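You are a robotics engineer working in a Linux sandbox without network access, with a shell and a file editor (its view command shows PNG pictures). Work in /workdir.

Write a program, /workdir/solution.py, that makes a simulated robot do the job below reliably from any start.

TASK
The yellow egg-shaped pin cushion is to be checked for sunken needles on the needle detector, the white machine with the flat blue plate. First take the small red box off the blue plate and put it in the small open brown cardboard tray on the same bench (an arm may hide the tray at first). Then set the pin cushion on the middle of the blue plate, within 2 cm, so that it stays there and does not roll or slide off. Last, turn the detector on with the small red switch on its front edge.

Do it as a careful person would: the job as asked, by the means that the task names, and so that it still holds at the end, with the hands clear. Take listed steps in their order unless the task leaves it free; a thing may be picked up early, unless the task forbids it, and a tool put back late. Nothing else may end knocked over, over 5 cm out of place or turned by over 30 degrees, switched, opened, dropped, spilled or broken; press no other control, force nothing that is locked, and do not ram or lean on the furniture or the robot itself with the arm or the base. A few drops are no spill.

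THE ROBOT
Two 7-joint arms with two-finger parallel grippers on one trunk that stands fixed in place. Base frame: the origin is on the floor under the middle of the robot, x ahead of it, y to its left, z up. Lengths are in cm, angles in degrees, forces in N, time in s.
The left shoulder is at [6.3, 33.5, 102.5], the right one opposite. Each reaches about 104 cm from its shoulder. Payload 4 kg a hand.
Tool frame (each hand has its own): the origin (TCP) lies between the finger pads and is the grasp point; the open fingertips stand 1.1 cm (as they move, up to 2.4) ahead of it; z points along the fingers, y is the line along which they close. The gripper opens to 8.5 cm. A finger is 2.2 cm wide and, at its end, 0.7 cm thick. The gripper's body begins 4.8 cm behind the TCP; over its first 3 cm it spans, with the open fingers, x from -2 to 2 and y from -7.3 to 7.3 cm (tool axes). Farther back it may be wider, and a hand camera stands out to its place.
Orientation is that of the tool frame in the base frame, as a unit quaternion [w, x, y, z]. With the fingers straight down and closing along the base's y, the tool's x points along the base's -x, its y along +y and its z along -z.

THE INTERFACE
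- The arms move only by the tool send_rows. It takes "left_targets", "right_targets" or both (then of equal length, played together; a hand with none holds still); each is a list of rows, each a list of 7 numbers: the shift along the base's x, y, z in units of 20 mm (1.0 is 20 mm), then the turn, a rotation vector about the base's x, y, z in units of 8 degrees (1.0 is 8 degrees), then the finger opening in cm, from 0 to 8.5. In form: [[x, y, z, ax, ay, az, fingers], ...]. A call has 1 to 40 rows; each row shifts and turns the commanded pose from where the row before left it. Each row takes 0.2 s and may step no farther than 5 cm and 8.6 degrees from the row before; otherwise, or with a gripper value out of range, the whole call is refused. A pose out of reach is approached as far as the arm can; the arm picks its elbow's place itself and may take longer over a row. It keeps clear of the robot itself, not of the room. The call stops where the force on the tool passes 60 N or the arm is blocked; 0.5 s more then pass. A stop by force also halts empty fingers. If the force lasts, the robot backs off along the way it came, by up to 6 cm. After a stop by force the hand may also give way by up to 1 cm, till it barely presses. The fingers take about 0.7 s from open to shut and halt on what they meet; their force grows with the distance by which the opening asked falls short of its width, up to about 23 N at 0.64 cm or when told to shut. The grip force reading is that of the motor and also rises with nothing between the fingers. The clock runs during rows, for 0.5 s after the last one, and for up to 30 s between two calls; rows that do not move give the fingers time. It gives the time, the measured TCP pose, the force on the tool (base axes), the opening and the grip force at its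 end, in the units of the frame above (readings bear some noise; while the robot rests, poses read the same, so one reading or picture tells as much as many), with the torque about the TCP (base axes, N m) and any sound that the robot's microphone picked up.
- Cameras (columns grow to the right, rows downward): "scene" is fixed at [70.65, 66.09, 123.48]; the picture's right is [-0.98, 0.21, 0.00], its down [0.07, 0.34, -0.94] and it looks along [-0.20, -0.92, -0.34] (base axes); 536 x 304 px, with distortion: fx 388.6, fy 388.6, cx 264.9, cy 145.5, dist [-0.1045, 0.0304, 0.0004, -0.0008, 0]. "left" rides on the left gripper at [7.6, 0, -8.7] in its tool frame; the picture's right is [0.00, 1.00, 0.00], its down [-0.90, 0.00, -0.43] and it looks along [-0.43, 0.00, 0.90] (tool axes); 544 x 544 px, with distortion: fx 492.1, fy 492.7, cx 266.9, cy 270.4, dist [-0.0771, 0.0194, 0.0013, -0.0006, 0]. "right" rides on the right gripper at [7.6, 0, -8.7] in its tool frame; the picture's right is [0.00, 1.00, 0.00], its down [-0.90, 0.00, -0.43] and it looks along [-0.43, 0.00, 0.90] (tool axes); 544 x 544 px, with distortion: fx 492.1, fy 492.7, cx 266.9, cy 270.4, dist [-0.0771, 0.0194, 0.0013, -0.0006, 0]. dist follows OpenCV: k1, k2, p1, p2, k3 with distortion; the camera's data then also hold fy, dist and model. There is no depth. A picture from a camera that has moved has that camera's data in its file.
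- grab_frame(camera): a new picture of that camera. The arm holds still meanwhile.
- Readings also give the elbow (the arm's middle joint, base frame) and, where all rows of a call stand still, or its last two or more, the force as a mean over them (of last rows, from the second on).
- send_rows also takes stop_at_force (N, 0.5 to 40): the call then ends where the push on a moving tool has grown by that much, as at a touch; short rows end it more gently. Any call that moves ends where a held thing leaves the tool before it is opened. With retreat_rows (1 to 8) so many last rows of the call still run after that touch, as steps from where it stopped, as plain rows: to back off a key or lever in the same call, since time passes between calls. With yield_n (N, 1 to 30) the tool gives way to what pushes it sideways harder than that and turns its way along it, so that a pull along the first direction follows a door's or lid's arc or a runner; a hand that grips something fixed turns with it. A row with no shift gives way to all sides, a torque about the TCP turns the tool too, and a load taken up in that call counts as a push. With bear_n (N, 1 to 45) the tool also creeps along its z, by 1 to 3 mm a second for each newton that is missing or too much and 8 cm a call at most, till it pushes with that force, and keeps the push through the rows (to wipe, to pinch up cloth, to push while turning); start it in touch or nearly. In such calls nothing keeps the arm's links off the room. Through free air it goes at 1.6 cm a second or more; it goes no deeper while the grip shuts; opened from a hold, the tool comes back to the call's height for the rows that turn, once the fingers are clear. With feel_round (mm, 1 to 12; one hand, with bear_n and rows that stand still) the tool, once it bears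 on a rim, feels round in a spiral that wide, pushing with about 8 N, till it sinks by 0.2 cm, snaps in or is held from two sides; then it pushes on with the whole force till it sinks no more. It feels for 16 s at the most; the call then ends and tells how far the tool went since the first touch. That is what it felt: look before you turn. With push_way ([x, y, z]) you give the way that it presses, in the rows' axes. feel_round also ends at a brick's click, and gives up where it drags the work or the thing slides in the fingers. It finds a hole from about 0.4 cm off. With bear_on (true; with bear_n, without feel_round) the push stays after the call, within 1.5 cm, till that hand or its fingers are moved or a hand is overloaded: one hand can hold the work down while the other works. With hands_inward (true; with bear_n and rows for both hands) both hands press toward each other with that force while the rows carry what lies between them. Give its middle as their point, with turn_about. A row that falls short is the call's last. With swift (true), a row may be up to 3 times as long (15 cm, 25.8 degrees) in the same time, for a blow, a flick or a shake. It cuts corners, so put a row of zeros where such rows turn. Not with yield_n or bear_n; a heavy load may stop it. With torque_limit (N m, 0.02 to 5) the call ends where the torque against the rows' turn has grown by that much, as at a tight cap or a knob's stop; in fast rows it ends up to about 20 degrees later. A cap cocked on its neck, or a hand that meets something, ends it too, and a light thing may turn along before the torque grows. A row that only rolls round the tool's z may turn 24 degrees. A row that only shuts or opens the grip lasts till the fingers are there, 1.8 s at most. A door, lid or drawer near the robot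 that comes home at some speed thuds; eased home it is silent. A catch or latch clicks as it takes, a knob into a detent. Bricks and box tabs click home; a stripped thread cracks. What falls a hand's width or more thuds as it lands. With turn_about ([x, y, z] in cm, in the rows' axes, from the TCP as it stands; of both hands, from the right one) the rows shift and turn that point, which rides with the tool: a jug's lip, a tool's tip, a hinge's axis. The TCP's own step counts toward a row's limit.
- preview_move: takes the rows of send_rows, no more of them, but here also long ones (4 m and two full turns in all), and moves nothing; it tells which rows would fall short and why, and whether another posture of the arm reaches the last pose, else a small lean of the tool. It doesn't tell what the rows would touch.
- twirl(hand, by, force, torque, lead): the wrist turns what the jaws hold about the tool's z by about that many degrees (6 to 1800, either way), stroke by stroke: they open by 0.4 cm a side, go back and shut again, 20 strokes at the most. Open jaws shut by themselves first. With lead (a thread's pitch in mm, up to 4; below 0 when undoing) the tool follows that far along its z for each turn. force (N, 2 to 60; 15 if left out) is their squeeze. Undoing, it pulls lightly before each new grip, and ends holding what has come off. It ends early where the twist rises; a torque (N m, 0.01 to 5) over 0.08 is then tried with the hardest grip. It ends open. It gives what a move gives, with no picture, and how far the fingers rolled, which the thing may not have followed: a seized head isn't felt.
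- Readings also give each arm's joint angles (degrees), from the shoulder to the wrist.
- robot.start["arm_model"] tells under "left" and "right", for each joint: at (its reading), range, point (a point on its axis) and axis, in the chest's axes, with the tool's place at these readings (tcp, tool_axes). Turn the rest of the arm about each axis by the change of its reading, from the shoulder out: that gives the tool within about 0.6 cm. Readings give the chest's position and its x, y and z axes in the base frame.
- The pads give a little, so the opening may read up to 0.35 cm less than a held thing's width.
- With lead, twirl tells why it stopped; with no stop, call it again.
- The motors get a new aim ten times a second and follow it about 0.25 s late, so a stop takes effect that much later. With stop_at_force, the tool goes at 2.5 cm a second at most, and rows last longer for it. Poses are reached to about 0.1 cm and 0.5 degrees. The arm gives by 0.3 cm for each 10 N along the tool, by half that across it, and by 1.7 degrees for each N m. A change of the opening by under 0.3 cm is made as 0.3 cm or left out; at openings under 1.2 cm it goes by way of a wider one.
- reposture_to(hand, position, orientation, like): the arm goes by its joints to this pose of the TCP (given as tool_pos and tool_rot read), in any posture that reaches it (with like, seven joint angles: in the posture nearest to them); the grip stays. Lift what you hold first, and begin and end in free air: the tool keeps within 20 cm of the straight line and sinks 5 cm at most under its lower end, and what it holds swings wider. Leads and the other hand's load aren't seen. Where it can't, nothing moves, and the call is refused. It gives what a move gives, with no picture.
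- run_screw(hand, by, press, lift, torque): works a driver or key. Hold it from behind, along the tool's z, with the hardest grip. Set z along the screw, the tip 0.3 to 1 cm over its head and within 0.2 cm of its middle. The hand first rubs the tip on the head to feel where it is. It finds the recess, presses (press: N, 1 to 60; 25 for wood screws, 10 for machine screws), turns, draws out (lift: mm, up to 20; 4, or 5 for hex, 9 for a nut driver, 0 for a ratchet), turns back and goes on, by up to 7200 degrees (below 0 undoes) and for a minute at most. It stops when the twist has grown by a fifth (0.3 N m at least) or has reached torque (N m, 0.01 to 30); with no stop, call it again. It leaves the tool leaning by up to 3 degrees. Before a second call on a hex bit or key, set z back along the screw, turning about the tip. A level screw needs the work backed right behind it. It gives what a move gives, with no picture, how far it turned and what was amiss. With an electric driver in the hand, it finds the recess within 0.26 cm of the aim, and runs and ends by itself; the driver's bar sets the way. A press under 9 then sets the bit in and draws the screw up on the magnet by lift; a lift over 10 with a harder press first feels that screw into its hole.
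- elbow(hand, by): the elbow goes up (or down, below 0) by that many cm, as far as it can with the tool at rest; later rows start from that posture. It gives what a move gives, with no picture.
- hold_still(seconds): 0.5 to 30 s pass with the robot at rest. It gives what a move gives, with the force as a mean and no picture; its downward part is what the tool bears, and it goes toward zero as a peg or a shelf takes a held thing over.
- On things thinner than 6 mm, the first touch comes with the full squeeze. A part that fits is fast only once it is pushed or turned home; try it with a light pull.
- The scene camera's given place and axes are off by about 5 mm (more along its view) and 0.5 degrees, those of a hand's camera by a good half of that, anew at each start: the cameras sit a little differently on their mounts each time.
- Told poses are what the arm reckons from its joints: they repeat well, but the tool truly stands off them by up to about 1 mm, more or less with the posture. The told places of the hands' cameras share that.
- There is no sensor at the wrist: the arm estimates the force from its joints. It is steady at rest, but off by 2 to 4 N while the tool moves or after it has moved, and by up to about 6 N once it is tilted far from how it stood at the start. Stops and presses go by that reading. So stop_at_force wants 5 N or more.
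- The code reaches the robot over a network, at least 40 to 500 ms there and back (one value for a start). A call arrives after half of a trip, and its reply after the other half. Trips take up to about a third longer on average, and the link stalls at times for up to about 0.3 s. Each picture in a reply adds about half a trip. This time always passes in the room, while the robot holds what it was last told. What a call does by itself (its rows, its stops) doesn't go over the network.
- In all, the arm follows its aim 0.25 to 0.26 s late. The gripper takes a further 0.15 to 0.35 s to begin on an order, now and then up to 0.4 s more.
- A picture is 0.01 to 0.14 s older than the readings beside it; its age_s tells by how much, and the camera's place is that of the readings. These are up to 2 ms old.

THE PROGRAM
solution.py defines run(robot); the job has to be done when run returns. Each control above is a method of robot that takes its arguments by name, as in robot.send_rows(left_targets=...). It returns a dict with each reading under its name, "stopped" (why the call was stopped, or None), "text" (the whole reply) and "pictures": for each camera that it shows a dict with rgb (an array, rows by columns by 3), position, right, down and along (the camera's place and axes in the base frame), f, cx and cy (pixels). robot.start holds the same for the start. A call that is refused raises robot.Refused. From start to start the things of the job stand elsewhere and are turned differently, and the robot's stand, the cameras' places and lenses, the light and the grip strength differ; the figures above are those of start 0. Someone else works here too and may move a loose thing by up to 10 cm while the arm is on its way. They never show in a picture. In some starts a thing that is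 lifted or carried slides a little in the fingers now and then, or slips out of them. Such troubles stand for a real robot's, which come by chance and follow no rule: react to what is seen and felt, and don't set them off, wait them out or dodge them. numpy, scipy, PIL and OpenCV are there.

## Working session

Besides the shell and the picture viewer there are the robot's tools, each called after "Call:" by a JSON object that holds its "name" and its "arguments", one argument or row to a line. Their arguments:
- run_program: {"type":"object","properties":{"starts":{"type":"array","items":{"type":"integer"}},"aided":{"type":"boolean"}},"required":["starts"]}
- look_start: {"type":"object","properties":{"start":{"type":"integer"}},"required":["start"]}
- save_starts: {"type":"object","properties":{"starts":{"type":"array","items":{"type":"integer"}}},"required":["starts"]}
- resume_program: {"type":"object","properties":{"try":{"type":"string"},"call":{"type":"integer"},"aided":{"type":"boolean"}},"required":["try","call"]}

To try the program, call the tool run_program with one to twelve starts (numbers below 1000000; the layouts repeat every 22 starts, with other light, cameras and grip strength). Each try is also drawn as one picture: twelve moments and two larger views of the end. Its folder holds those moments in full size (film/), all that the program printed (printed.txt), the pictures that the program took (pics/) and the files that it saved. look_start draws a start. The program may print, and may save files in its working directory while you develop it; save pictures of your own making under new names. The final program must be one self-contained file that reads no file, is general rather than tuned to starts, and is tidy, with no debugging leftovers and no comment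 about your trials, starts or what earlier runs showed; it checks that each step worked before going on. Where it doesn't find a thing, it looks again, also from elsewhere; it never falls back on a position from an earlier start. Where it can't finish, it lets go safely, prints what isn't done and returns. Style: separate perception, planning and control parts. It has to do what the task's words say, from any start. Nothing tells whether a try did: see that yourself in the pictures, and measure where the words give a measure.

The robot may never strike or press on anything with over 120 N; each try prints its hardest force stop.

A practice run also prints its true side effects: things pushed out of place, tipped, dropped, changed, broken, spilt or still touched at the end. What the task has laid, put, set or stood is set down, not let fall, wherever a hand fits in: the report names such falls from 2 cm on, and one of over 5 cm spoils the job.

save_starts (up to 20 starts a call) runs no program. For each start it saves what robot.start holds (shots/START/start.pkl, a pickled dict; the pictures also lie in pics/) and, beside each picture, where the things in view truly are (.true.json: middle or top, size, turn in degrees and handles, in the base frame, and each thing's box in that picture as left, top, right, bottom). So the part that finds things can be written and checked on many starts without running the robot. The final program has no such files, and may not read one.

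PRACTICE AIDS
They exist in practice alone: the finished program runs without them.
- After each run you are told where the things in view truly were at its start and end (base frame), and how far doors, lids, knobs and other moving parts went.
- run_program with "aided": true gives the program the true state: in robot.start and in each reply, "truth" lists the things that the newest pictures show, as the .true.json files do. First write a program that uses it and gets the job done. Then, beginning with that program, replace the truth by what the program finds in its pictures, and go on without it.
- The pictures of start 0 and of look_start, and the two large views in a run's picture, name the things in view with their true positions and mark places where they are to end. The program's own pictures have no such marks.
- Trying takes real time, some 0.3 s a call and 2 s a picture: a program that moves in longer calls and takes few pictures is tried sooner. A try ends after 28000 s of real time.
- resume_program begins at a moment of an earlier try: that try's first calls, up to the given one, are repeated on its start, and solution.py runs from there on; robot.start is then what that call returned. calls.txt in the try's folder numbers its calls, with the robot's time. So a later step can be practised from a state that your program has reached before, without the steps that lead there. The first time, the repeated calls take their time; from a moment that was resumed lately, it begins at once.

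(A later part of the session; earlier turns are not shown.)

```bash
cd /workdir && ls && ls dev && wc -l dev/p*.py && cat dev/p1_head.py dev/p4_ctrl.py
```

```text
__pycache__
brief.sh
build.sh
dev
geo.py
lg.sh
mont.py
pics
pl.sh
runs
sh.py
shots
solution.py
start0
stat.sh
summ.py
swiv.py
v
aided.py
final_v1.py
lib.py
lib0.py
p1_head.py
p2_perc.py
p3_plan.py
p4_ctrl.py
p9_dev.py
sub.py
t3.py
t_cal.py
t_find.py
t_park.py
t_plan.py
t_tray.py
t_tray2.py
x_lift.py
x_recatch.py
x_wall.py
  111 dev/p1_head.py
  440 dev/p2_perc.py
  271 dev/p3_plan.py
  442 dev/p4_ctrl.py
   48 dev/p9_dev.py
 1312 total
"""Check the pin cushion on the needle detector.

The red box goes from the blue plate into the cardboard tray, the pin cushion onto the middle of
the plate, and the detector's toggle switch is turned up. The right arm does all of it, guided by
its hand camera. Lengths are in cm and angles in degrees, in the robot's base frame.
"""
from dataclasses import dataclass, replace
from itertools import product

import cv2
import numpy as np
from scipy.optimize import least_squares
from scipy.spatial.transform import Rotation

# ======================================================================================
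# Shapes of the things and of the hand
# ======================================================================================

PLATE_SIZE = (31.0, 25.0)            # the blue area: front to back, side to side
PLATE_COVERED = 0.8                  # of its back edge, by the white housing
PLATE_HEIGHT = 5.0                   # over the bench
BOX_SIZE = (6.0, 4.0, 2.2)
CUSHION_SIZE = (9.0, 7.0, 5.5)
CUSHION_EXPONENT = 2.3               # its outline is a little fuller than an ellipse
TRAY_SIZE = (17.0, 13.0, 5.0)
TRAY_FLOOR = 0.3
TRAY_WALL = 0.9                      # with the waves of its rim
WINDER_HEIGHT = 5.8                  # the orange machine beside the detector
LEVER_LENGTH = 2.2                   # from the switch's pivot to the middle of its cap
LEVER_SWING = 25.0                   # under the level when off, over it when on
CAP_WIDTH = 1.4
PIVOT_DEPTH = 2.2                    # under the plate's top

FULL_OPENING = 8.5
CAMERA_PLACE = np.array([7.6, 0.0, -8.7])      # tool frame
CAMERA_AXIS = np.array([-0.43, 0.0, 0.903])
UP = np.array([0.0, 0.0, 1.0])
CUBE = np.array(list(product((-0.5, 0.5), repeat=3)))


def heading(yaw):
    return np.array([np.cos(np.radians(yaw)), np.sin(np.radians(yaw)), 0.0])


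def bearing(vector):
    return float(np.degrees(np.arctan2(vector[1], vector[0])))


def turn(axis, angle):
    return Rotation.from_euler(axis, angle, degrees=True)


def wrap(angle, period=360.0):
    return (angle + period / 2) % period - period / 2


def flat_distance(a, b):
    return float(np.hypot(a[0] - b[0], a[1] - b[1]))


@dataclass(frozen=True)
class Block:
    """An upright cuboid whose first side runs along yaw."""
    centre: np.ndarray
    yaw: float
    size: tuple

    @property
    def top(self):
        return self.centre[2] + self.size[2] / 2

    @property
    def foot(self):
        return self.centre[2] - self.size[2] / 2

    def point(self, along, across, up=0.0):
        return self.centre + along * heading(self.yaw) + across * heading(self.yaw + 90) + up * UP

    def local(self, points):
        return (points - self.centre) @ np.array([heading(self.yaw), heading(self.yaw + 90), UP]).T

    def corners(self):
        return self.centre + turn('z', self.yaw).apply(CUBE * self.size)

    def covers(self, point, margin=0.0):
        return bool(np.all(np.abs(self.local(point)[:2]) <= np.array(self.size[:2]) / 2 + margin))

    def distance(self, points):
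        """Signed distance from the block, taken as reaching down without end."""
        local = self.local(points)
        local[:, :2] = np.abs(local[:, :2])
        beyond = local - np.array(self.size) / 2
        return np.linalg.norm(np.maximum(beyond, 0), axis=1) + np.minimum(beyond.max(axis=1), 0)


def fingertip(opening):
    """How far the fingertips stand ahead of the TCP: they swing forward as they close."""
    return 1.05 + 5.4 * (np.sqrt(1 - (opening / 11.43 - 0.092) ** 2) - 0.758)


def hand_parts(opening):
    """The hand as cuboids in the tool frame, each given by two opposite corners."""
    inner, tip = opening / 2, fingertip(opening)
    finger = [((-1.1, inner, tip - 3.7), (1.1, inner + 0.7, tip)),
              ((-1.0, inner, tip - 4.3), (1.0, inner + 1.4, tip - 0.55)),
              ((-2.0, inner, tip - 6.0), (2.0, inner + 1.4, tip - 3.6)),
              ((-0.8, inner, tip - 6.0), (0.8, inner + 3.0, tip - 4.1))]
    mirrored = [((a[0], -a[1], a[2]), (b[0], -b[1], b[2])) for a, b in finger]
    return [(np.array(a), np.array(b)) for a, b in finger + mirrored]


# ======================================================================================
# Control
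# ======================================================================================

class Unfinished(Exception):
    """A step that could not be done."""


class Arm:
    """Moves one arm and keeps its latest readings."""

    def __init__(self, robot, side):
        self.robot, self.side, self.readings = robot, side, robot.start
        self.kinematics = Kinematics(robot.start, side)
        self.calibration = Calibration()
        self.opening = min(self.read('opening'), FULL_OPENING)
        self.aim = self.measured()

    def read(self, name):
        return self.readings[f'{self.side}_{name}']

    def tool_rotation(self):
        return Rotation.from_quat(np.roll(self.read('tool_rot'), -1))

    def measured(self):
        _, closing, axis = self.tool_rotation().as_matrix().T
        yaw = wrap(bearing(closing) + 90)
        lean = float(np.degrees(np.arctan2(axis @ heading(yaw), -axis[2])))
        return Pose(np.array(self.read('tool_pos'), float), yaw, lean)

    def fly(self, pose):
        """Go by the joints, through free air, into the planned posture. False if that is not possible."""
        joints = self.kinematics.solve(pose)
        if joints is None:
            return False
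        try:
            self.readings = self.robot.reposture_to(
                hand=self.side, position=pose.place.tolist(), like=joints.tolist(),
                orientation=np.roll(pose.rotation.as_quat(), 1).tolist())
        except self.robot.Refused:
            return False
        self.aim = self.measured()
        return not self.readings['stopped'] and np.linalg.norm(self.aim.place - pose.place) < 1.0

    def send(self, rows, guard=None):
        limits = {'stop_at_force': guard} if guard else {}
        for first in range(0, len(rows), 40):
            self.readings = self.robot.send_rows(**{f'{self.side}_targets': rows[first:first + 40]}, **limits)
            if self.readings['stopped']:
                self.aim = self.measured()
                return False
        return True

    def follow(self, poses, guard=None):
        """Pass through closely spaced poses. False if the arm was stopped on the way."""
        rows = [[*((b.place - a.place) / 2).tolist(),
                 *((b.rotation * a.rotation.inv()).as_rotvec(degrees=True) / 8).tolist(), self.opening]
                for a, b in zip([self.aim, *poses], poses)]
        self.aim = poses[-1]
        return self.send(rows, guard)

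    def line(self, pose, step=2.0, guard=None):
        """Go straight to the pose, `step` cm a row; with a guard, stop at a push of that many N."""
        swing = abs(pose.yaw - self.aim.yaw) + abs(pose.lean - self.aim.lean)
        count = int(max(np.linalg.norm(pose.place - self.aim.place) / step, swing / 5)) + 1
        return self.follow([self.aim.toward(pose, (i + 1) / count) for i in range(count)], guard)

    def rise(self, height):
        """Go straight up; where that leads out of reach, draw back along the fingers instead."""
        ways = [self.aim.shifted(height * UP), self.aim.shifted(-height * self.aim.axis)]
        self.line(next((way for way in ways if self.kinematics.reaches(way)), ways[-1]), step=1.5)

    def fingers(self, *openings):
        self.opening = float(openings[-1])
        self.send([[0.0] * 6 + [float(opening)] for opening in (*openings, self.opening)])

    def grip(self, *openings):
        """Close the fingers and let them settle: their force means nothing while they move."""
        self.fingers(*openings)
        self.wait(1.2)

    def squeezing(self, force=1.0):
        return self.read('finger_force') > force

    def wait(self, seconds):
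        self.readings = self.robot.hold_still(seconds=seconds)

    def look(self):
        picture = self.robot.grab_frame(camera=self.side)['pictures'][self.side]
        return View(picture, self.calibration, np.array(self.read('tool_pos')), self.tool_rotation(),
                    self.read('opening'))

    def look_at(self, target, distance, yaw=0.0, lean=27.0):
        """A view of the target; leans further or comes closer where the reach demands it."""
        for more_lean, share in ((0, 1.0), (8, 1.0), (8, 0.85), (18, 1.0), (28, 1.0), (-12, 1.0)):
            if self.fly(viewpoint(target, distance * share, yaw, lean + more_lean)):
                return self.look()
        return None


class Job:
    """The steps of the task, each checked by sight before the next begins."""

    ATTEMPTS = 10
    COLOURS = {'box': 'red', 'cushion': 'yellow'}

    def __init__(self, robot):
        self.arm, self.other_arm = Arm(robot, 'right'), Arm(robot, 'left')
        self.bench = None
        self.held = None            # the Grasp, while a thing is in the hand
        self.failed_grasps = []

    # ---- looking round -------------------------------------------------------------------

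    def prepare(self):
        """Put the idle arm out of the way, find the detector and calibrate the camera on it."""
        idle, arm = self.other_arm, self.arm
        if idle.aim.place[1] < idle.kinematics.shoulder[1] - 10:
            rests = [Pose(idle.kinematics.shoulder + shift, 0.0, 0.0) for shift in ([26, -5, 10], [32, -5, 14])]
            if not any(idle.fly(rest) for rest in rests):
                raise Unfinished('the left arm cannot be moved out of the way')
        if arm.opening < FULL_OPENING - 0.3:
            arm.fingers(FULL_OPENING)
        for shift, yaw in (([42, 0, 12], -5), ([42, 18, 12], 15), ([44, -4, 12], -25), ([38, 34, 12], 35)):
            if not arm.fly(Pose(arm.kinematics.shoulder + shift, yaw, 45.0)):
                continue
            first = arm.look()
            if plate := find_plate(first):
                break
        else:
            raise Unfinished('the blue plate was not found')
        views = [first] + [arm.look_at(plate.point(along, across), distance, plate.yaw + yaw, lean)
                           for along, across, distance, yaw, lean in
                           ((-6, -2, 33, -80, 35), (-5, 0, 34, 0, 24), (-8, 2, 30, 80, 16))]
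        views = [view for view in views if view]
        self.bench = Bench(calibrate(views, plate))
        for view in views:
            self.bench.update(view)

    def shows(self, name, target, distance, yaw=0.0, lean=27.0):
        view = self.arm.look_at(target, distance, yaw, lean)
        return view is not None and name in self.bench.update(view)

    def locate(self, name):
        """Look for a thing where it was last, then over the bench, and finish with a look from above."""
        plate, last = self.bench.plate, getattr(self.bench, name)
        lookouts = [(last.centre, 33, 0, 27)] if last else []
        lookouts += [(plate.point(along, across), distance, yaw, lean) for along, across, distance, yaw, lean in
                     ((-11, 30, 40, 0, 28), (-2, 2, 40, 0, 30), (-10, 16, 42, 0, 40), (-12, 48, 40, 20, 32),
                      (6, 26, 42, 10, 45), (-6, -20, 38, -45, 42), (-12, 32, 36, -40, 45), (-8, 24, 36, 60, 45))]
        for target, distance, yaw, lean in lookouts:
            found = self.shows(name, target, distance, yaw, lean)
            for _ in range(3):
                if not found:
                    break
                thing = getattr(self.bench, name)
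                if flat_distance(thing.centre, target) < 4.0 and lean < 30:
                    return thing
                target, lean = thing.centre, 27
                found = self.shows(name, target, 33)
        raise Unfinished(f'the {name} was not found')

    def agrees(self, name, grasp):
        """How well a new picture shows the thing where it belongs between the fingers."""
        thing = grasp.thing
        shape = CUBE if name == 'box' else CUSHION_SURFACE / CUSHION_SIZE
        points = thing.centre + turn('z', thing.yaw).apply(shape * thing.size)
        return agreement(self.arm.look(), self.COLOURS[name], grasp.carried(self.arm.measured(), points))

    # ---- picking up and setting down -----------------------------------------------------

    def hover(self, name):
        """Come over the thing until a close look bears out the planned grasp. Returns it or None."""
        arm = self.arm
        for looks in range(5):
            grasp = plan_grasp(name, self.bench, arm.kinematics, arm.aim.yaw, self.failed_grasps)
            if grasp is None:
                print(f'No free grasp on the {name}.')
                return None
            above = grasp.pose.shifted(HOVER * UP)
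            if looks and np.linalg.norm(above.place - arm.aim.place) < 2.0 and abs(above.yaw - arm.aim.yaw) < 30:
                if abs(grasp.opening - arm.opening) > 0.05:
                    arm.fingers(grasp.opening)
                return grasp if arm.line(above) else None
            if not arm.fly(above):
                self.failed_grasps.append(grasp.pose)
                return None
            thing = FINDERS[name](arm.look(), self.bench)
            if thing is None:
                return None
            setattr(self.bench, name, thing)
        return None

    def close_on(self, name, grasp):
        """Close the fingers; on the box, which a hard grip would crush, only until it is felt."""
        arm = self.arm
        if name == 'cushion':
            arm.grip(*np.linspace(min(grasp.width + 0.3, grasp.opening), grasp.squeeze, 3))
            return arm.squeezing()
        for opening in np.linspace(grasp.width + 0.18, grasp.squeeze, 4):
            arm.grip(opening)
            if arm.squeezing(2.5):
                return True
        return False

    def pick(self, name):
        """Close the fingers on the thing. On failure the empty hand is back in the air."""
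        arm, grasp = self.arm, self.hover(name)
        if grasp is None:
            return False
        arm.line(grasp.pose, step=0.6, guard=8)
        if arm.aim.place[2] > grasp.pose.place[2] + 0.5:
            print(f'The hand met something on its way down to the {name}.')
            self.failed_grasps.append(grasp.pose)
        elif self.agrees(name, grasp) < 0.7:
            print(f'The {name} is no longer between the fingers.')
        elif self.close_on(name, grasp):
            self.held = grasp
            return True
        else:
            print(f'The fingers closed without taking the {name}.')
            self.failed_grasps.append(grasp.pose)
            arm.fingers(grasp.opening)
        arm.line(grasp.pose.shifted(HOVER * UP), step=1.5)
        return False

    def still_held(self, name):
        """Whether the thing is in the hand. A hand that has lost it opens, so as not to snatch it up."""
        arm = self.arm
        if arm.readings['stopped'] or not arm.squeezing():
            arm.grip(arm.opening)
        if not arm.squeezing():
            arm.grip(arm.opening - 0.35)
        if not arm.squeezing():
            print(f'The {name} slipped out of the fingers.')
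            self.release()
        return self.held is not None

    def carry(self, name, pose, step):
        """Move with the thing in the hand. False if it did not get there.

        After a stop the thing may hang lower in the fingers. Over free ground it is then put down,
        to be taken anew; elsewhere it is carried on higher.
        """
        arm = self.arm
        for _ in range(4):
            arrived = arm.line(pose, step)
            if not self.still_held(name):
                return False
            if arrived:
                return True
            print(f'The {name} slid in the fingers or met something.')
            place = arm.aim.place
            if flat_distance(place, self.held.pose.place) < 1.5 or self.bench.plate.covers(place, -5.0):
                self.put_down()
                return False
            arm.line(arm.aim.shifted(CARRY_GAP * UP), step=0.8)
            pose = pose.at_height(max(pose.place[2], arm.aim.place[2]))
        return False

    def look_past_box(self):
        view, box = self.arm.look(), self.held.thing
        view.hide(self.held.carried(self.arm.measured(), replace(box, size=np.add(box.size, 1.2)).corners()))
        return view

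    def tray_confirmed(self):
        """False if the tray is no longer under the held box. In doubt, look from higher up."""
        arm, known, start = self.arm, self.bench.tray, self.arm.aim
        if shows_tray(self.look_past_box(), known):
            return True
        for pose in tray_lookouts(start, arm.kinematics):
            if not self.carry('box', pose, 1.5):
                return False
            if tray := find_tray(self.look_past_box(), self.bench):
                self.bench.tray = tray
                break
        return flat_distance(self.bench.tray.centre, known.centre) < 1.0 and self.carry('box', start, 1.5)

    def lower(self, pose):
        """Lower the held thing until it is felt to stand. Returns how far over `pose` that was."""
        arm = self.arm
        if arm.aim.place[2] > pose.place[2] + 2.0:
            arm.line(pose.shifted(1.8 * UP), step=0.5, guard=7)
        for _ in range(4):
            before = arm.aim.place[2]
            arm.line(pose.shifted(-0.7 * UP), step=0.15, guard=6)
            if arm.aim.place[2] < pose.place[2] + 0.4 or before - arm.aim.place[2] < 0.3:
                break
        return arm.aim.place[2] - pose.place[2]

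    def release(self):
        arm, grasp = self.arm, self.held
        arm.fingers(*np.linspace(arm.opening, grasp.opening, 5)[1:])
        self.held = None

    def put_down(self):
        """Stand the held thing on whatever is under it."""
        pose = self.arm.aim
        foot = np.array([*pose.place[:2], self.bench.level_at(pose.place)])
        self.lower(pose.at_height(self.held.holding_at(foot, pose.yaw).place[2]))
        self.release()

    def deliver(self, name):
        """Take the held thing to its goal and set it down there. False if it was lost on the way."""
        arm, grasp = self.arm, self.held
        for _ in range(6):
            goal = plan_release(name, grasp, self.bench, arm.kinematics)
            if goal is None:
                raise Unfinished(f'there is no way to set the {name} down')
            height = carry_height(name, grasp, goal, self.bench) if grasp.firm else goal.place[2] + 0.5
            if not (self.carry(name, arm.aim.at_height(max(height, arm.aim.place[2])), 0.8)
                    and self.carry(name, goal.at_height(height), 1.8 if grasp.firm else 0.5)):
                break
            if name == 'box' and not self.tray_confirmed():
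                if self.held:
                    continue
                break
            short = self.lower(goal)
            if not self.still_held(name):
                return arm.aim.place[2] < goal.place[2] + 1.5
            if name == 'cushion' or short < 2.5:
                self.release()
                return grasp.firm
        if self.held:
            raise Unfinished(f'the way for the {name} is blocked')
        return False

    def withdraw(self):
        self.arm.rise(HOVER)
        if self.arm.opening < FULL_OPENING:
            self.arm.fingers(FULL_OPENING)

    def in_place(self, name, tolerance):
        """Whether a fresh look finds the thing at rest at its goal."""
        thing = self.locate(name)
        if name == 'box':
            tray = self.bench.tray
            return all(tray.covers(corner, 0.3) for corner in thing.corners()) and thing.foot < tray.foot + 1.5
        self.arm.wait(1.5)
        again = find_cushion(self.arm.look(), self.bench)
        return (again is not None and flat_distance(again.centre, thing.centre) < 0.25
                and flat_distance(again.centre, self.bench.goal) < tolerance)

    def transfer(self, name):
        """Bring the box or the cushion to its goal, starting over wherever a step fails."""
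        self.failed_grasps = []
        self.locate(name)
        for attempt in range(self.ATTEMPTS):
            set_down = False
            if self.pick(name):
                set_down = self.deliver(name)
                self.withdraw()
                if set_down:
                    goal = self.bench.tray if name == 'box' else self.bench.plate
                    setattr(self.bench, name, replace(getattr(self.bench, name), centre=goal.centre))
            elif self.arm.opening < FULL_OPENING:
                self.arm.fingers(FULL_OPENING)
            last = attempt == self.ATTEMPTS - 1
            if not (set_down or last):
                self.locate(name)
            elif self.in_place(name, 1.2 if attempt < 3 else 1.5):
                return
        raise Unfinished(f'the {name} could not be brought to its place')

    # ---- the steps -----------------------------------------------------------------------

    def move_box(self):
        self.locate('tray')
        self.transfer('box')

    def place_cushion(self):
        self.transfer('cushion')

    def read_switch(self, near):
        """The cap's place and the lever's state, from one slanting view and one from above."""
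        plate = self.bench.plate
        for yaw, distance in ((-55, 27), (-85, 30), (-40, 34)):
            views = [self.arm.look_at(near, distance, plate.yaw + yaw, 52),
                     self.arm.look_at(near, distance - 4, plate.yaw, 18)]
            if switch := find_switch([view for view in views if view], plate):
                return switch
        raise Unfinished('the switch was not found')

    def turn_lever(self, arc, hard):
        """Pinch the switch's cap, take it along the arc, let go and back away."""
        arm = self.arm
        before = arc[0].shifted(-9.0 * arc[0].axis)
        arm.fingers(CAP_WIDTH + 1.8)
        if arm.fly(before):
            if arm.line(arc[0], step=0.5, guard=8):
                arm.fingers(CAP_WIDTH + 0.6, CAP_WIDTH - 0.2)
                if hard or not arm.squeezing(12):
                    arm.fingers(0.0)
                arm.follow(arc[1:], guard=22)
                arm.fingers(CAP_WIDTH + 1.8)
            arm.line(arm.aim.shifted(2.0 * UP - 1.0 * heading(before.yaw)), step=0.8)
            arm.line(replace(before, lean=10.0).shifted(2.0 * UP))
        arm.fingers(FULL_OPENING)

    def switch_on(self):
        cap = self.bench.plate.point(-PLATE_SIZE[0] / 2 - 3.0, -5.0, -PIVOT_DEPTH)
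        for attempt in range(self.ATTEMPTS + 1):
            cap, is_on = self.read_switch(cap)
            if is_on:
                return
            if attempt < self.ATTEMPTS:
                self.turn_lever(plan_switching(cap, self.bench.plate), hard=attempt % 2)
        raise Unfinished('the switch did not stay up')

    def check_cushion(self):
        if not self.in_place('cushion', 1.55):
            self.transfer('cushion')

    def let_go(self):
        """Empty the hand and take it clear."""
        arm = self.arm
        if self.held:
            self.put_down()
            self.withdraw()
        elif self.bench and arm.aim.place[2] < self.bench.plate.top + HOVER:
            arm.fingers(max(arm.opening, 3.2))
            arm.rise(HOVER)


def run(robot):
    job = Job(robot)
    steps = [('find the detector', job.prepare),
             ('put the red box in the tray', job.move_box),
             ('set the pin cushion on the middle of the plate', job.place_cushion),
             ('turn the detector on', job.switch_on),
             ('make sure that the pin cushion has stayed in place', job.check_cushion)]
    for index, (words, step) in enumerate(steps):
        try:
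            step()
        except (Unfinished, robot.Refused) as reason:
            print(f'Stopped: {reason}. Not done: ' + '; '.join(words for words, _ in steps[index:]) + '.')
            try:
                job.let_go()
            except robot.Refused as refusal:
                print(f'The hand could not be taken clear: {refusal}')
            return
        print(f'Done: {words}.')
```

```bash
cd /workdir && cat dev/p3_plan.py
```

```text
# ======================================================================================
# Planning
# ======================================================================================

HOVER = 10.0             # height over a grasp from which the last look is taken
CARRY_GAP = 2.5          # under a carried thing
ELBOW_INWARD = {'right': 20.0, 'left': 0.0}    # keeps the working elbow off what stands beside the robot


@dataclass(frozen=True)
class Pose:
    """A tool pose. The camera faces yaw; the fingers point down, swung toward yaw by lean."""
    place: np.ndarray
    yaw: float
    lean: float

    @property
    def rotation(self):
        return turn('z', self.yaw) * turn('y', -self.lean) * turn('x', 180)

    @property
    def axis(self):
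        return self.rotation.apply(UP)

    def shifted(self, shift):
        return replace(self, place=self.place + shift)

    def at_height(self, height):
        return self.shifted((height - self.place[2]) * UP)

    def toward(self, other, share):
        return Pose(*(a + (b - a) * share for a, b in
                      ((self.place, other.place), (self.yaw, other.yaw), (self.lean, other.lean))))


def viewpoint(target, distance, yaw=0.0, lean=27.0):
    """The pose from which the hand camera looks at the target."""
    pose = Pose(np.asarray(target, float), yaw, lean)
    return pose.shifted(-pose.rotation.apply(CAMERA_PLACE + CAMERA_AXIS * distance))


class Kinematics:
    """Joint angles for tool poses, from the robot's own arm model."""

    def __init__(self, start, side):
        model = start['arm_model'][side]
        self.zero, self.axes = np.array(model['at']), np.array(model['axis'])
        self.points = np.array([*model['point'], model['tcp']]) + start['chest position']
        self.tool = Rotation.from_matrix(np.array(model['tool_axes']).T)
        self.low, self.high = (np.array(model['range']) + [12, -6]).T
        self.mirror = 1 if side == 'right' else -1
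        self.inward = ELBOW_INWARD[side]
        self.shoulder = self.points[1]
        self.wrist_length = np.linalg.norm(self.points[-1] - self.points[5])

    def forward(self, joints):
        turns = Rotation.from_rotvec(self.axes * (joints - self.zero)[:, None], degrees=True).as_matrix()
        total, points = np.eye(3), [self.points[0]]
        for step, link in zip(turns, np.diff(self.points, axis=0)):
            total = total @ step
            points.append(points[-1] + total @ link)
        return points, Rotation.from_matrix(total) * self.tool

    def solve(self, pose):
        """The posture for this pose, or None if it is out of reach."""
        reach = pose.place - pose.axis * self.wrist_length - self.shoulder
        left = heading(bearing(reach) + 90)
        up = np.cross(reach, left) / np.linalg.norm(reach)
        inverse = pose.rotation.inv()

        def misfit(joints):
            points, rotation = self.forward(joints)
            upper_arm = points[3] - points[1]
            swing = np.degrees(np.arctan2(upper_arm @ left, upper_arm @ up)) - self.mirror * self.inward
            return np.r_[points[-1] - pose.place, (rotation * inverse).as_rotvec() * 40, 0.02 * swing]

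        guess = [self.mirror * bearing(reach) + self.inward, 25, self.inward, 80, 0, 60,
                 self.mirror * (pose.yaw - bearing(reach))]
        fit = least_squares(misfit, np.clip(guess, self.low + 1, self.high - 1),
                            bounds=(self.low, self.high), max_nfev=60)
        return fit.x if np.linalg.norm(fit.fun[:6]) < 0.1 and abs(fit.fun[6]) < 0.3 else None

    def reaches(self, *poses):
        return all(self.solve(pose) is not None for pose in poses)


def hand_points(*openings):
    """Points spread over the fingers at these openings, the gripper's body and the camera."""
    parts = [part for opening in openings for part in hand_parts(opening)]
    parts += [((-2.0, -7.3, -7.8), (2.0, 7.3, -4.8)), ((-4.0, -7.3, -12.0), (4.0, 7.3, -7.8)),
              (CAMERA_PLACE - 2.5, CAMERA_PLACE + 1.5)]
    clouds = []
    for a, b in parts:
        spacing = 0.6 if np.abs(np.subtract(b, a)).max() < 5 else 1.5
        ticks = [np.linspace(p, q, int(abs(q - p) / spacing) + 2) for p, q in zip(a, b)]
        clouds.append(np.stack(np.meshgrid(*ticks), axis=-1).reshape(-1, 3))
    return np.vstack(clouds)


def clearance(points, obstacles):
    return min((block.distance(points).min() for block in obstacles), default=np.inf)


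@dataclass(frozen=True)
class Grasp:
    """How the hand takes a thing, and so how it then holds it."""
    thing: Block
    pose: Pose
    opening: float       # to go round the thing
    width: float         # where the fingers meet it
    squeeze: float       # to hold it
    firm: bool = True    # good enough to carry the thing, not only to move it aside

    def holding_at(self, foot, yaw):
        """The pose in which the held thing stands on this point."""
        offset = self.pose.place - self.thing.point(0, 0, -self.thing.size[2] / 2)
        return Pose(foot + turn('z', yaw - self.pose.yaw).apply(offset), yaw, self.pose.lean)

    def carried(self, pose, points):
        """Where points of the thing are once the hand has come to this pose."""
        return pose.place + (pose.rotation * self.pose.rotation.inv()).apply(points - self.pose.place)

    def clearance(self, pose, obstacles, level):
        points = pose.place + pose.rotation.apply(hand_points(self.opening, self.width, self.squeeze))
        return clearance(points, [block for block in obstacles if block.top > level + 0.5])


def grasp_pose(thing, yaw, lean, height, narrowest):
    """A pose aimed through the thing's middle, with the TCP at this height if the tips allow it."""
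    sine, cosine = np.sin(np.radians(lean)), np.cos(np.radians(lean))
    height = max(height, thing.foot + 0.45 + fingertip(narrowest) * cosine + 1.1 * sine)
    pose = Pose(thing.centre, wrap(yaw), lean)
    return pose.shifted(-pose.axis * (height - thing.centre[2]) / cosine)


def box_grasps(box):
    """Grasps across either pair of upright faces, each with its cost."""
    for quarter, lean in product(range(4), (5, 16, 24, 32, 40)):
        width = box.size[1 - quarter % 2]
        pose = grasp_pose(box, box.yaw + 90 * quarter, lean, box.centre[2] + 0.5, width)
        for room in (2.5, 1.2):
            cost = 0.02 * abs(lean - 16) + 0.3 * (room < 2)
            yield cost, Grasp(box, pose, min(width + room, FULL_OPENING), width, width - 0.8)


def cushion_grasps(cushion):
    """Grasps across the cushion's waist, and a shallow one over its ends for when it lies at a wall."""
    long, wide, high = cushion.size
    dual = CUSHION_EXPONENT / (CUSHION_EXPONENT - 1)
    for half, skew, lean, raised in product((0, 180), (0, -12, 12, -24, 24, -36, 36), (15, 23, 32), (-0.4, 0.3, 1.0)):
        yaw, width = cushion.yaw + half + skew, np.linalg.norm(heading(skew)[:2] * [wide, long], dual)
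        slack = (FULL_OPENING - width) / 2
        for aside, opening in ((0, FULL_OPENING), (0, width + 0.6), *((shift * sign, FULL_OPENING)
                               for shift in (slack - 0.2, slack + 0.3) for sign in (-1, 1))):
            centred = replace(cushion, centre=cushion.centre + aside * heading(yaw + 90))
            pose = grasp_pose(centred, yaw, lean, cushion.centre[2] + raised, width - 0.5)
            room = (opening - width) / 2 - abs(aside)
            cost = 0.03 * (lean - 15) + 0.02 * abs(skew) + 0.6 * raised + 0.6 * (1.0 - room) + 0.5 * (room < 0)
            yield cost, Grasp(centred, pose, min(opening, FULL_OPENING), width, (wide + width) / 2 - 2.2)
    for yaw, lean in product((-90, 90, -65, 65, -115, 115), (0, 15, 25)):
        height = cushion.centre[2] + 0.22 * high + fingertip(FULL_OPENING) * np.cos(np.radians(lean))
        pose = grasp_pose(cushion, cushion.yaw + yaw, lean, height, 7.0)
        cost = 3.5 + 0.02 * lean + 0.02 * abs(abs(yaw) - 90)
        yield cost, Grasp(cushion, pose, FULL_OPENING, FULL_OPENING, 7.0, firm=False)


def crowding(gap):
    """Cost of passing an obstacle this closely."""
    return 1.5 * max(0.0, 0.9 - gap) + 8.0 * max(0.0, 0.25 - gap)


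def plan_grasp(name, bench, kinematics, hand_yaw, failed):
    """The cheapest grasp that is clear of the neighbours and in reach, here and at its goal."""
    thing, obstacles = getattr(bench, name), bench.obstacles(without=name)
    ahead = bearing(thing.centre - kinematics.shoulder)
    ranked = []
    for cost, grasp in box_grasps(thing) if name == 'box' else cushion_grasps(thing):
        pose = grasp.pose
        if abs(pose.yaw - ahead) > 125:
            continue
        gap = grasp.clearance(pose, obstacles, thing.foot)
        cost += crowding(gap) + 0.002 * abs(pose.yaw - ahead) + 0.002 * abs(pose.yaw - hand_yaw)
        cost += sum(1.0 for old in failed
                    if flat_distance(old.place, pose.place) < 1.5 and abs(wrap(old.yaw - pose.yaw, 180)) < 8)
        if gap > -0.3:
            ranked.append((cost, grasp))
    for _, grasp in sorted(ranked, key=lambda entry: entry[0])[:60]:
        if (kinematics.reaches(grasp.pose.shifted(HOVER * UP), grasp.pose)
                and plan_release(name, grasp, bench, kinematics)):
            return grasp
    return None


def roomy_places(cushion, bench):
    """Points to which a hemmed-in cushion can be slid; the more room beside its waist, the cheaper."""
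    walls = [block for block in bench.obstacles(without='cushion') if block.top > cushion.foot + 0.5]
    long, wide, high = np.divide(cushion.size, 2)
    girth = np.array([cushion.point(long * x, wide * y) for x, y, _ in map(heading, range(0, 360, 15))])
    waist = np.array([cushion.point(along, across) for along in (-1.5, 1.5) for across in (-wide, wide)])
    tightest = min(clearance(girth, walls), 0.3) - 0.25
    for direction in range(0, 360, 15):
        for distance in range(1, 15):
            shift = distance * heading(direction)
            foot = cushion.point(0, 0, -high) + shift
            if clearance(girth + shift, walls) < tightest or bench.level_at(foot) != bench.level_at(cushion.centre):
                break
            near_edge = max(0.0, -bench.plate.local(foot)[0] - PLATE_SIZE[0] / 2 - 4.0)
            yield 0.06 * distance + 0.6 * near_edge - min(clearance(waist + shift, walls), 3.4), foot


def release_places(name, grasp, bench, ahead):
    """Points on which the held thing may be stood, each with a cost and a tool yaw."""
    if name == 'box':
        floor = bench.tray.point(0, 0, TRAY_FLOOR - TRAY_SIZE[2] / 2)
        return [(0.0, floor, wrap(bench.tray.yaw + 90 * quarter)) for quarter in range(4)]
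    if grasp.firm:
        return [(0.01 * abs(skew), bench.goal, ahead + skew) for skew in (0, 20, -20, 40)]
    places = sorted(roomy_places(grasp.thing, bench), key=lambda entry: entry[0])
    return [(cost, foot, grasp.pose.yaw) for cost, foot in places[:30]]


def plan_release(name, grasp, bench, kinematics):
    """The pose in which to let go of the thing, or None."""
    goal = bench.tray if name == 'box' else bench.plate if grasp.firm else grasp.thing
    ahead = bearing(goal.centre - kinematics.shoulder)
    ranked = []
    for cost, foot, yaw in release_places(name, grasp, bench, ahead):
        pose = grasp.holding_at(foot, yaw)
        gap = grasp.clearance(pose, bench.obstacles(without=name), foot[2])
        if abs(yaw - ahead) <= 125 and gap > 0:
            ranked.append((cost + crowding(gap - 0.6) + 0.002 * abs(yaw - grasp.pose.yaw), pose))
    for _, pose in sorted(ranked, key=lambda entry: entry[0])[:6]:
        if kinematics.reaches(pose.shifted(HOVER * UP), pose):
            return pose
    return None


def carry_height(name, grasp, goal, bench):
    """The TCP height at which the held thing passes over everything near the straight way."""
    way = np.linspace(grasp.pose.place, goal.place, 25) * [1, 1, 0]
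    tops = [block.top for block in bench.obstacles(without=name) if block.distance(way).min() < 6.0]
    hanging = grasp.pose.place[2] - grasp.thing.foot
    return max(grasp.pose.place[2], goal.place[2], max(tops, default=0) + hanging) + CARRY_GAP


def tray_lookouts(start, kinematics):
    """Poses from which a hand that holds the box over the tray sees all of the tray past it."""
    outward = bearing(start.place - kinematics.shoulder)
    for shift in ((-7, 0, 14), (-9, 0, 21), (-9, 9, 21), (-9, -9, 21), (2, 0, 21), (-18, 0, 21)):
        for yaw in np.linspace(start.yaw, outward, 4):
            pose = replace(start, yaw=yaw).shifted(turn('z', yaw).apply(shift))
            if kinematics.reaches(pose):
                yield pose
                break


def plan_switching(cap, plate):
    """Poses of a hand that pinches the cap and turns with the lever about its pivot.

    A pinched cap cannot swivel between the pads, so a hand that only rose would lift the machine.
    """
    first_lean, sweep = 28.0, 2 * LEVER_SWING - 1
    inward, sideways = heading(plate.yaw), heading(plate.yaw + 90)
    swing = np.radians(LEVER_SWING)
    pivot = cap + LEVER_LENGTH * (np.cos(swing) * inward + np.sin(swing) * UP)
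    pinch = Pose(cap, plate.yaw, first_lean)
    pinch = pinch.shifted(pinch.rotation.apply([-0.15, 0, 0.65 - fingertip(CAP_WIDTH)]))
    return [Pose(pivot + Rotation.from_rotvec(sideways * angle, degrees=True).apply(pinch.place - pivot),
                 plate.yaw, first_lean - angle) for angle in np.linspace(0, sweep, 17)]
```

```bash
cd /workdir && cat dev/p9_dev.py lg.sh build.sh && ls runs | tail -20 && ls runs/020_start19 && cat runs/020_start19/printed.txt && head -c 3000 runs/020_start19/calls.txt
```

```text
import pickle, time
DBG=[]; SHOTS=[]
np.set_printoptions(precision=2,suppress=True,linewidth=200)
_run=run
import builtins
_LOG=[]
def print(*a,**k):
    t=' '.join(str(x) for x in a); _LOG.append(t)
    if t.startswith(('The ','No ','Stopped','REFUSED','PLATE')): builtins.print(t)
def _fmt(r):
    if isinstance(r,Block): return f"B{r.centre} {r.yaw:.0f} {np.round(r.size,1)}"
    if isinstance(r,Pose): return f"P{r.place} {r.yaw:.0f} {r.lean:.0f}"
    if isinstance(r,Grasp): return f"G {_fmt(r.pose)} op {r.opening:.1f} w {r.width:.1f} firm {r.firm}"
    if isinstance(r,float): return f"{r:.2f}"
    return str(r)
def _trace(owner,name,is_dict=False):
    f=owner[name] if is_dict else getattr(owner,name)
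    def g(*a,**k):
        r=f(*a,**k)
        if r is not None or name in('plan_grasp','find_switch'): print('   ',name,_fmt(r),DBG[-1] if name in('find_tray','shows_tray','tray','find_switch') and DBG else '')
        return r
    if is_dict: owner[name]=g
    else: setattr(owner,name,g)
class _Robot:
    def __init__(s,r): s.r=r; s.start=r.start; s.Refused=r.Refused; s.n=0; s.last=r.start
    def __getattr__(s,name):
        f=getattr(s.r,name)
        def g(**k):
            try: l=f(**k)
            except s.Refused as e: print('REFUSED',name,e); raise
            s.n+=1
            if name=='grab_frame':
                a=s.last; tr=l.get('truth',[])
                SHOTS.append(dict(tag=str(s.n),pic=l['pictures'][k['camera']],truth=tr,pos=np.array(a['right_tool_pos']),rot=np.roll(a['right_tool_rot'],-1),open=a['right_opening']))
                print(f'{s.n} PIC{len(SHOTS)-1}',*[f"{t['name'].split()[-1]}{t['centre']}{t.get('yaw',t.get('now'))}/{t.get('tilt','')}" for t in tr if 'centre' in t and t['name'] in('hook box','pin cushion','bits tray','needle detector power switch')])
            else:
                s.last=l
                extra=[x for x in l['text'].split('\n') if not x.startswith(('left_','right_','chest','time_s','right joints','left joints','stop'))]
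                print(s.n,name[:4],l['time_s'],l['right_tool_pos'],'F',l['right_ft_force'],'op',l['right_opening'],l['right_finger_force'],'E',np.round(l['right_elbow']),('STOP '+l['stopped'][:130]) if l['stopped'] else '',extra or '')
            return l
        return g
def run(robot):
    G=globals()
    for n in ('find_tray','shows_tray','plan_grasp','find_switch','calibrate','agreement'): _trace(G,n,True)
    for n in list(FINDERS): _trace(FINDERS,n,True)
    try: _run(_Robot(robot))
    finally: pickle.dump(SHOTS,open('shots.pkl','wb')); open('log.txt','w').write('\n'.join(_LOG)+'\n')
# lg.sh RUN from to : compact log
awk -v a=$2 -v b=$3 '/^[0-9]+ /{n=$1} n>=a&&n<=b' $1/log.txt | sed -E 's/ (switch|tray)\[[^]]*\][^ ]*//g; s/ E \[[^]]*\]//; s/STOP stopped in row ([0-9]+) \(right hand\): the force on the tool changed.*/touch r\1/; s/STOP stopped in row ([0-9]+) \(right hand\): the held thing left.*/LEFT r\1/; s/np.float64//g; s/([0-9]\.[0-9]{2})[0-9]+/\1/g; s/  +/ /g' | grep -v "^ tray" | cut -c1-130
cd /workdir
if [ "$1" = final ]; then cat dev/p1_head.py dev/p2_perc.py dev/p3_plan.py dev/p4_ctrl.py | grep -v 'DBG.append' > solution.py
else cat dev/p1_head.py dev/p2_perc.py dev/p3_plan.py dev/p4_ctrl.py dev/p9_dev.py $1 > solution.py; fi
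python3 -m py_compile solution.py
016_start27
016_start28
016_start31
016_start4
017_start28
017_start29
017_start32
017_start33
018_start28
019_start12
019_start13
019_start14
019_start15
019_start16
020_start17
020_start18
020_start19
020_start20
020_start21
021_start19
calls.txt
film
film.png
pics
printed.txt
solution.py
Done: find the detector.
The box slid in the fingers or met something.
The box slid in the fingers or met something.
The box slipped out of the fingers.
The box slipped out of the fingers.
The box slipped out of the fingers.
The box slipped out of the fingers.
No free grasp on the box.
No free grasp on the box.
No free grasp on the box.
No free grasp on the box.
Stopped: the box could not be brought to its place. Not done: put the red box in the tray; set the pin cushion on the middle of the plate; turn the detector on; make sure that the pin cushion has stayed in place.
1 7.7 s reposture_to
2 16.3 s reposture_to
3 16.5 s grab_frame
4 23.0 s reposture_to
5 23.2 s grab_frame
6 30.2 s reposture_to
7 30.4 s grab_frame
8 35.4 s reposture_to
9 35.7 s grab_frame
10 46.0 s reposture_to
11 46.3 s grab_frame
12 49.0 s reposture_to
13 49.3 s grab_frame
14 53.8 s reposture_to
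15 54.1 s grab_frame
16 57.0 s reposture_to
17 57.3 s grab_frame
18 58.7 s send_rows
19 63.5 s send_rows
20 63.8 s grab_frame
21 65.8 s send_rows
22 67.7 s hold_still
23 69.5 s send_rows
24 71.4 s hold_still
25 72.3 s send_rows
26 73.6 s send_rows
27 75.5 s hold_still
28 78.1 s send_rows
29 80.3 s send_rows
30 82.5 s send_rows
31 84.1 s reposture_to
32 84.4 s grab_frame
33 87.2 s reposture_to
34 87.5 s grab_frame
35 89.0 s send_rows
36 93.9 s send_rows
37 94.1 s grab_frame
38 96.0 s send_rows
39 98.0 s hold_still
40 99.2 s send_rows
41 101.1 s hold_still
42 102.1 s send_rows
43 103.2 s send_rows
44 105.2 s hold_still
45 107.9 s send_rows
46 110.6 s send_rows
47 112.8 s send_rows
48 114.5 s reposture_to
49 114.8 s grab_frame
50 117.5 s reposture_to
51 117.8 s grab_frame
52 119.2 s send_rows
53 124.1 s send_rows
54 124.3 s grab_frame
55 126.1 s send_rows
56 128.1 s hold_still
57 129.7 s send_rows
58 131.9 s hold_still
59 133.6 s send_rows
60 134.8 s send_rows
61 136.8 s hold_still
62 138.5 s send_rows
63 140.5 s hold_still
64 143.2 s send_rows
65 145.5 s send_rows
66 147.2 s reposture_to
67 147.4 s grab_frame
68 150.4 s reposture_to
69 150.7 s grab_frame
70 152.1 s send_rows
71 157.0 s send_rows
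72 157.3 s grab_frame
73 159.0 s send_rows
74 160.9 s hold_still
75 162.1 s send_rows
76 164.1 s hold_still
77 166.0 s send_rows
78 167.9 s send_rows
79 169.1 s send_rows
80 171.1 s hold_still
81 172.3 s send_rows
82 174.3 s hold_still
83 177.0 s send_rows
84 179.2 s send_rows
85 181.2 s reposture_to
86 181.5 s grab_frame
87 183.7 s reposture_to
88 183.9 s grab_frame
89 186.6 s reposture_to
90 186.9 s grab_frame
91 188.3 s send_rows
92 193.2 s send_rows
93 193.5 s grab_frame
94 195.4 s send_rows
95 197.4 s hold_still
96 199.1 s send_rows
97 201.1 s hold_still
98 202.9 s send_rows
99 204.1 s send_rows
100 206.1 s hold_still
101 207.8 s send_rows
102 209.7 s hold_still
103 212.3 s send_rows
104 214.4 s send_rows
105 216.1 s reposture_to
106 216.3 s grab_frame
107 219.0 s reposture_to
108 219.3 s grab_frame
109 220.8 s send_rows
110 225.6 s send_rows
111 225.9 s grab_frame
112 227.8 s send_rows
113 229.8 s hold_still
114 231.5 s send_rows
115 233.5 s hold_still
116 235.4 s send_rows
117 238.3 s send_rows
118 239.5 s send_rows
119 241.4 s hold_still
120 242.6 s send_rows
121 244.5 s hold_still
122 247.4 s send_rows
123 249.6 s send_rows
124 252.1 s reposture_to
125 252.4 s grab_frame
126 255.1 s reposture_to
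127 255.4 s grab_frame
128 257.6 s reposture_to
129 257.9 s grab_frame
130 260.1 s reposture_to
131 260.4 s grab_frame
132 262.5 s reposture_to
133 262.8 s grab_frame
134 265.0 s reposture_to
135 265.3 s grab_frame
```

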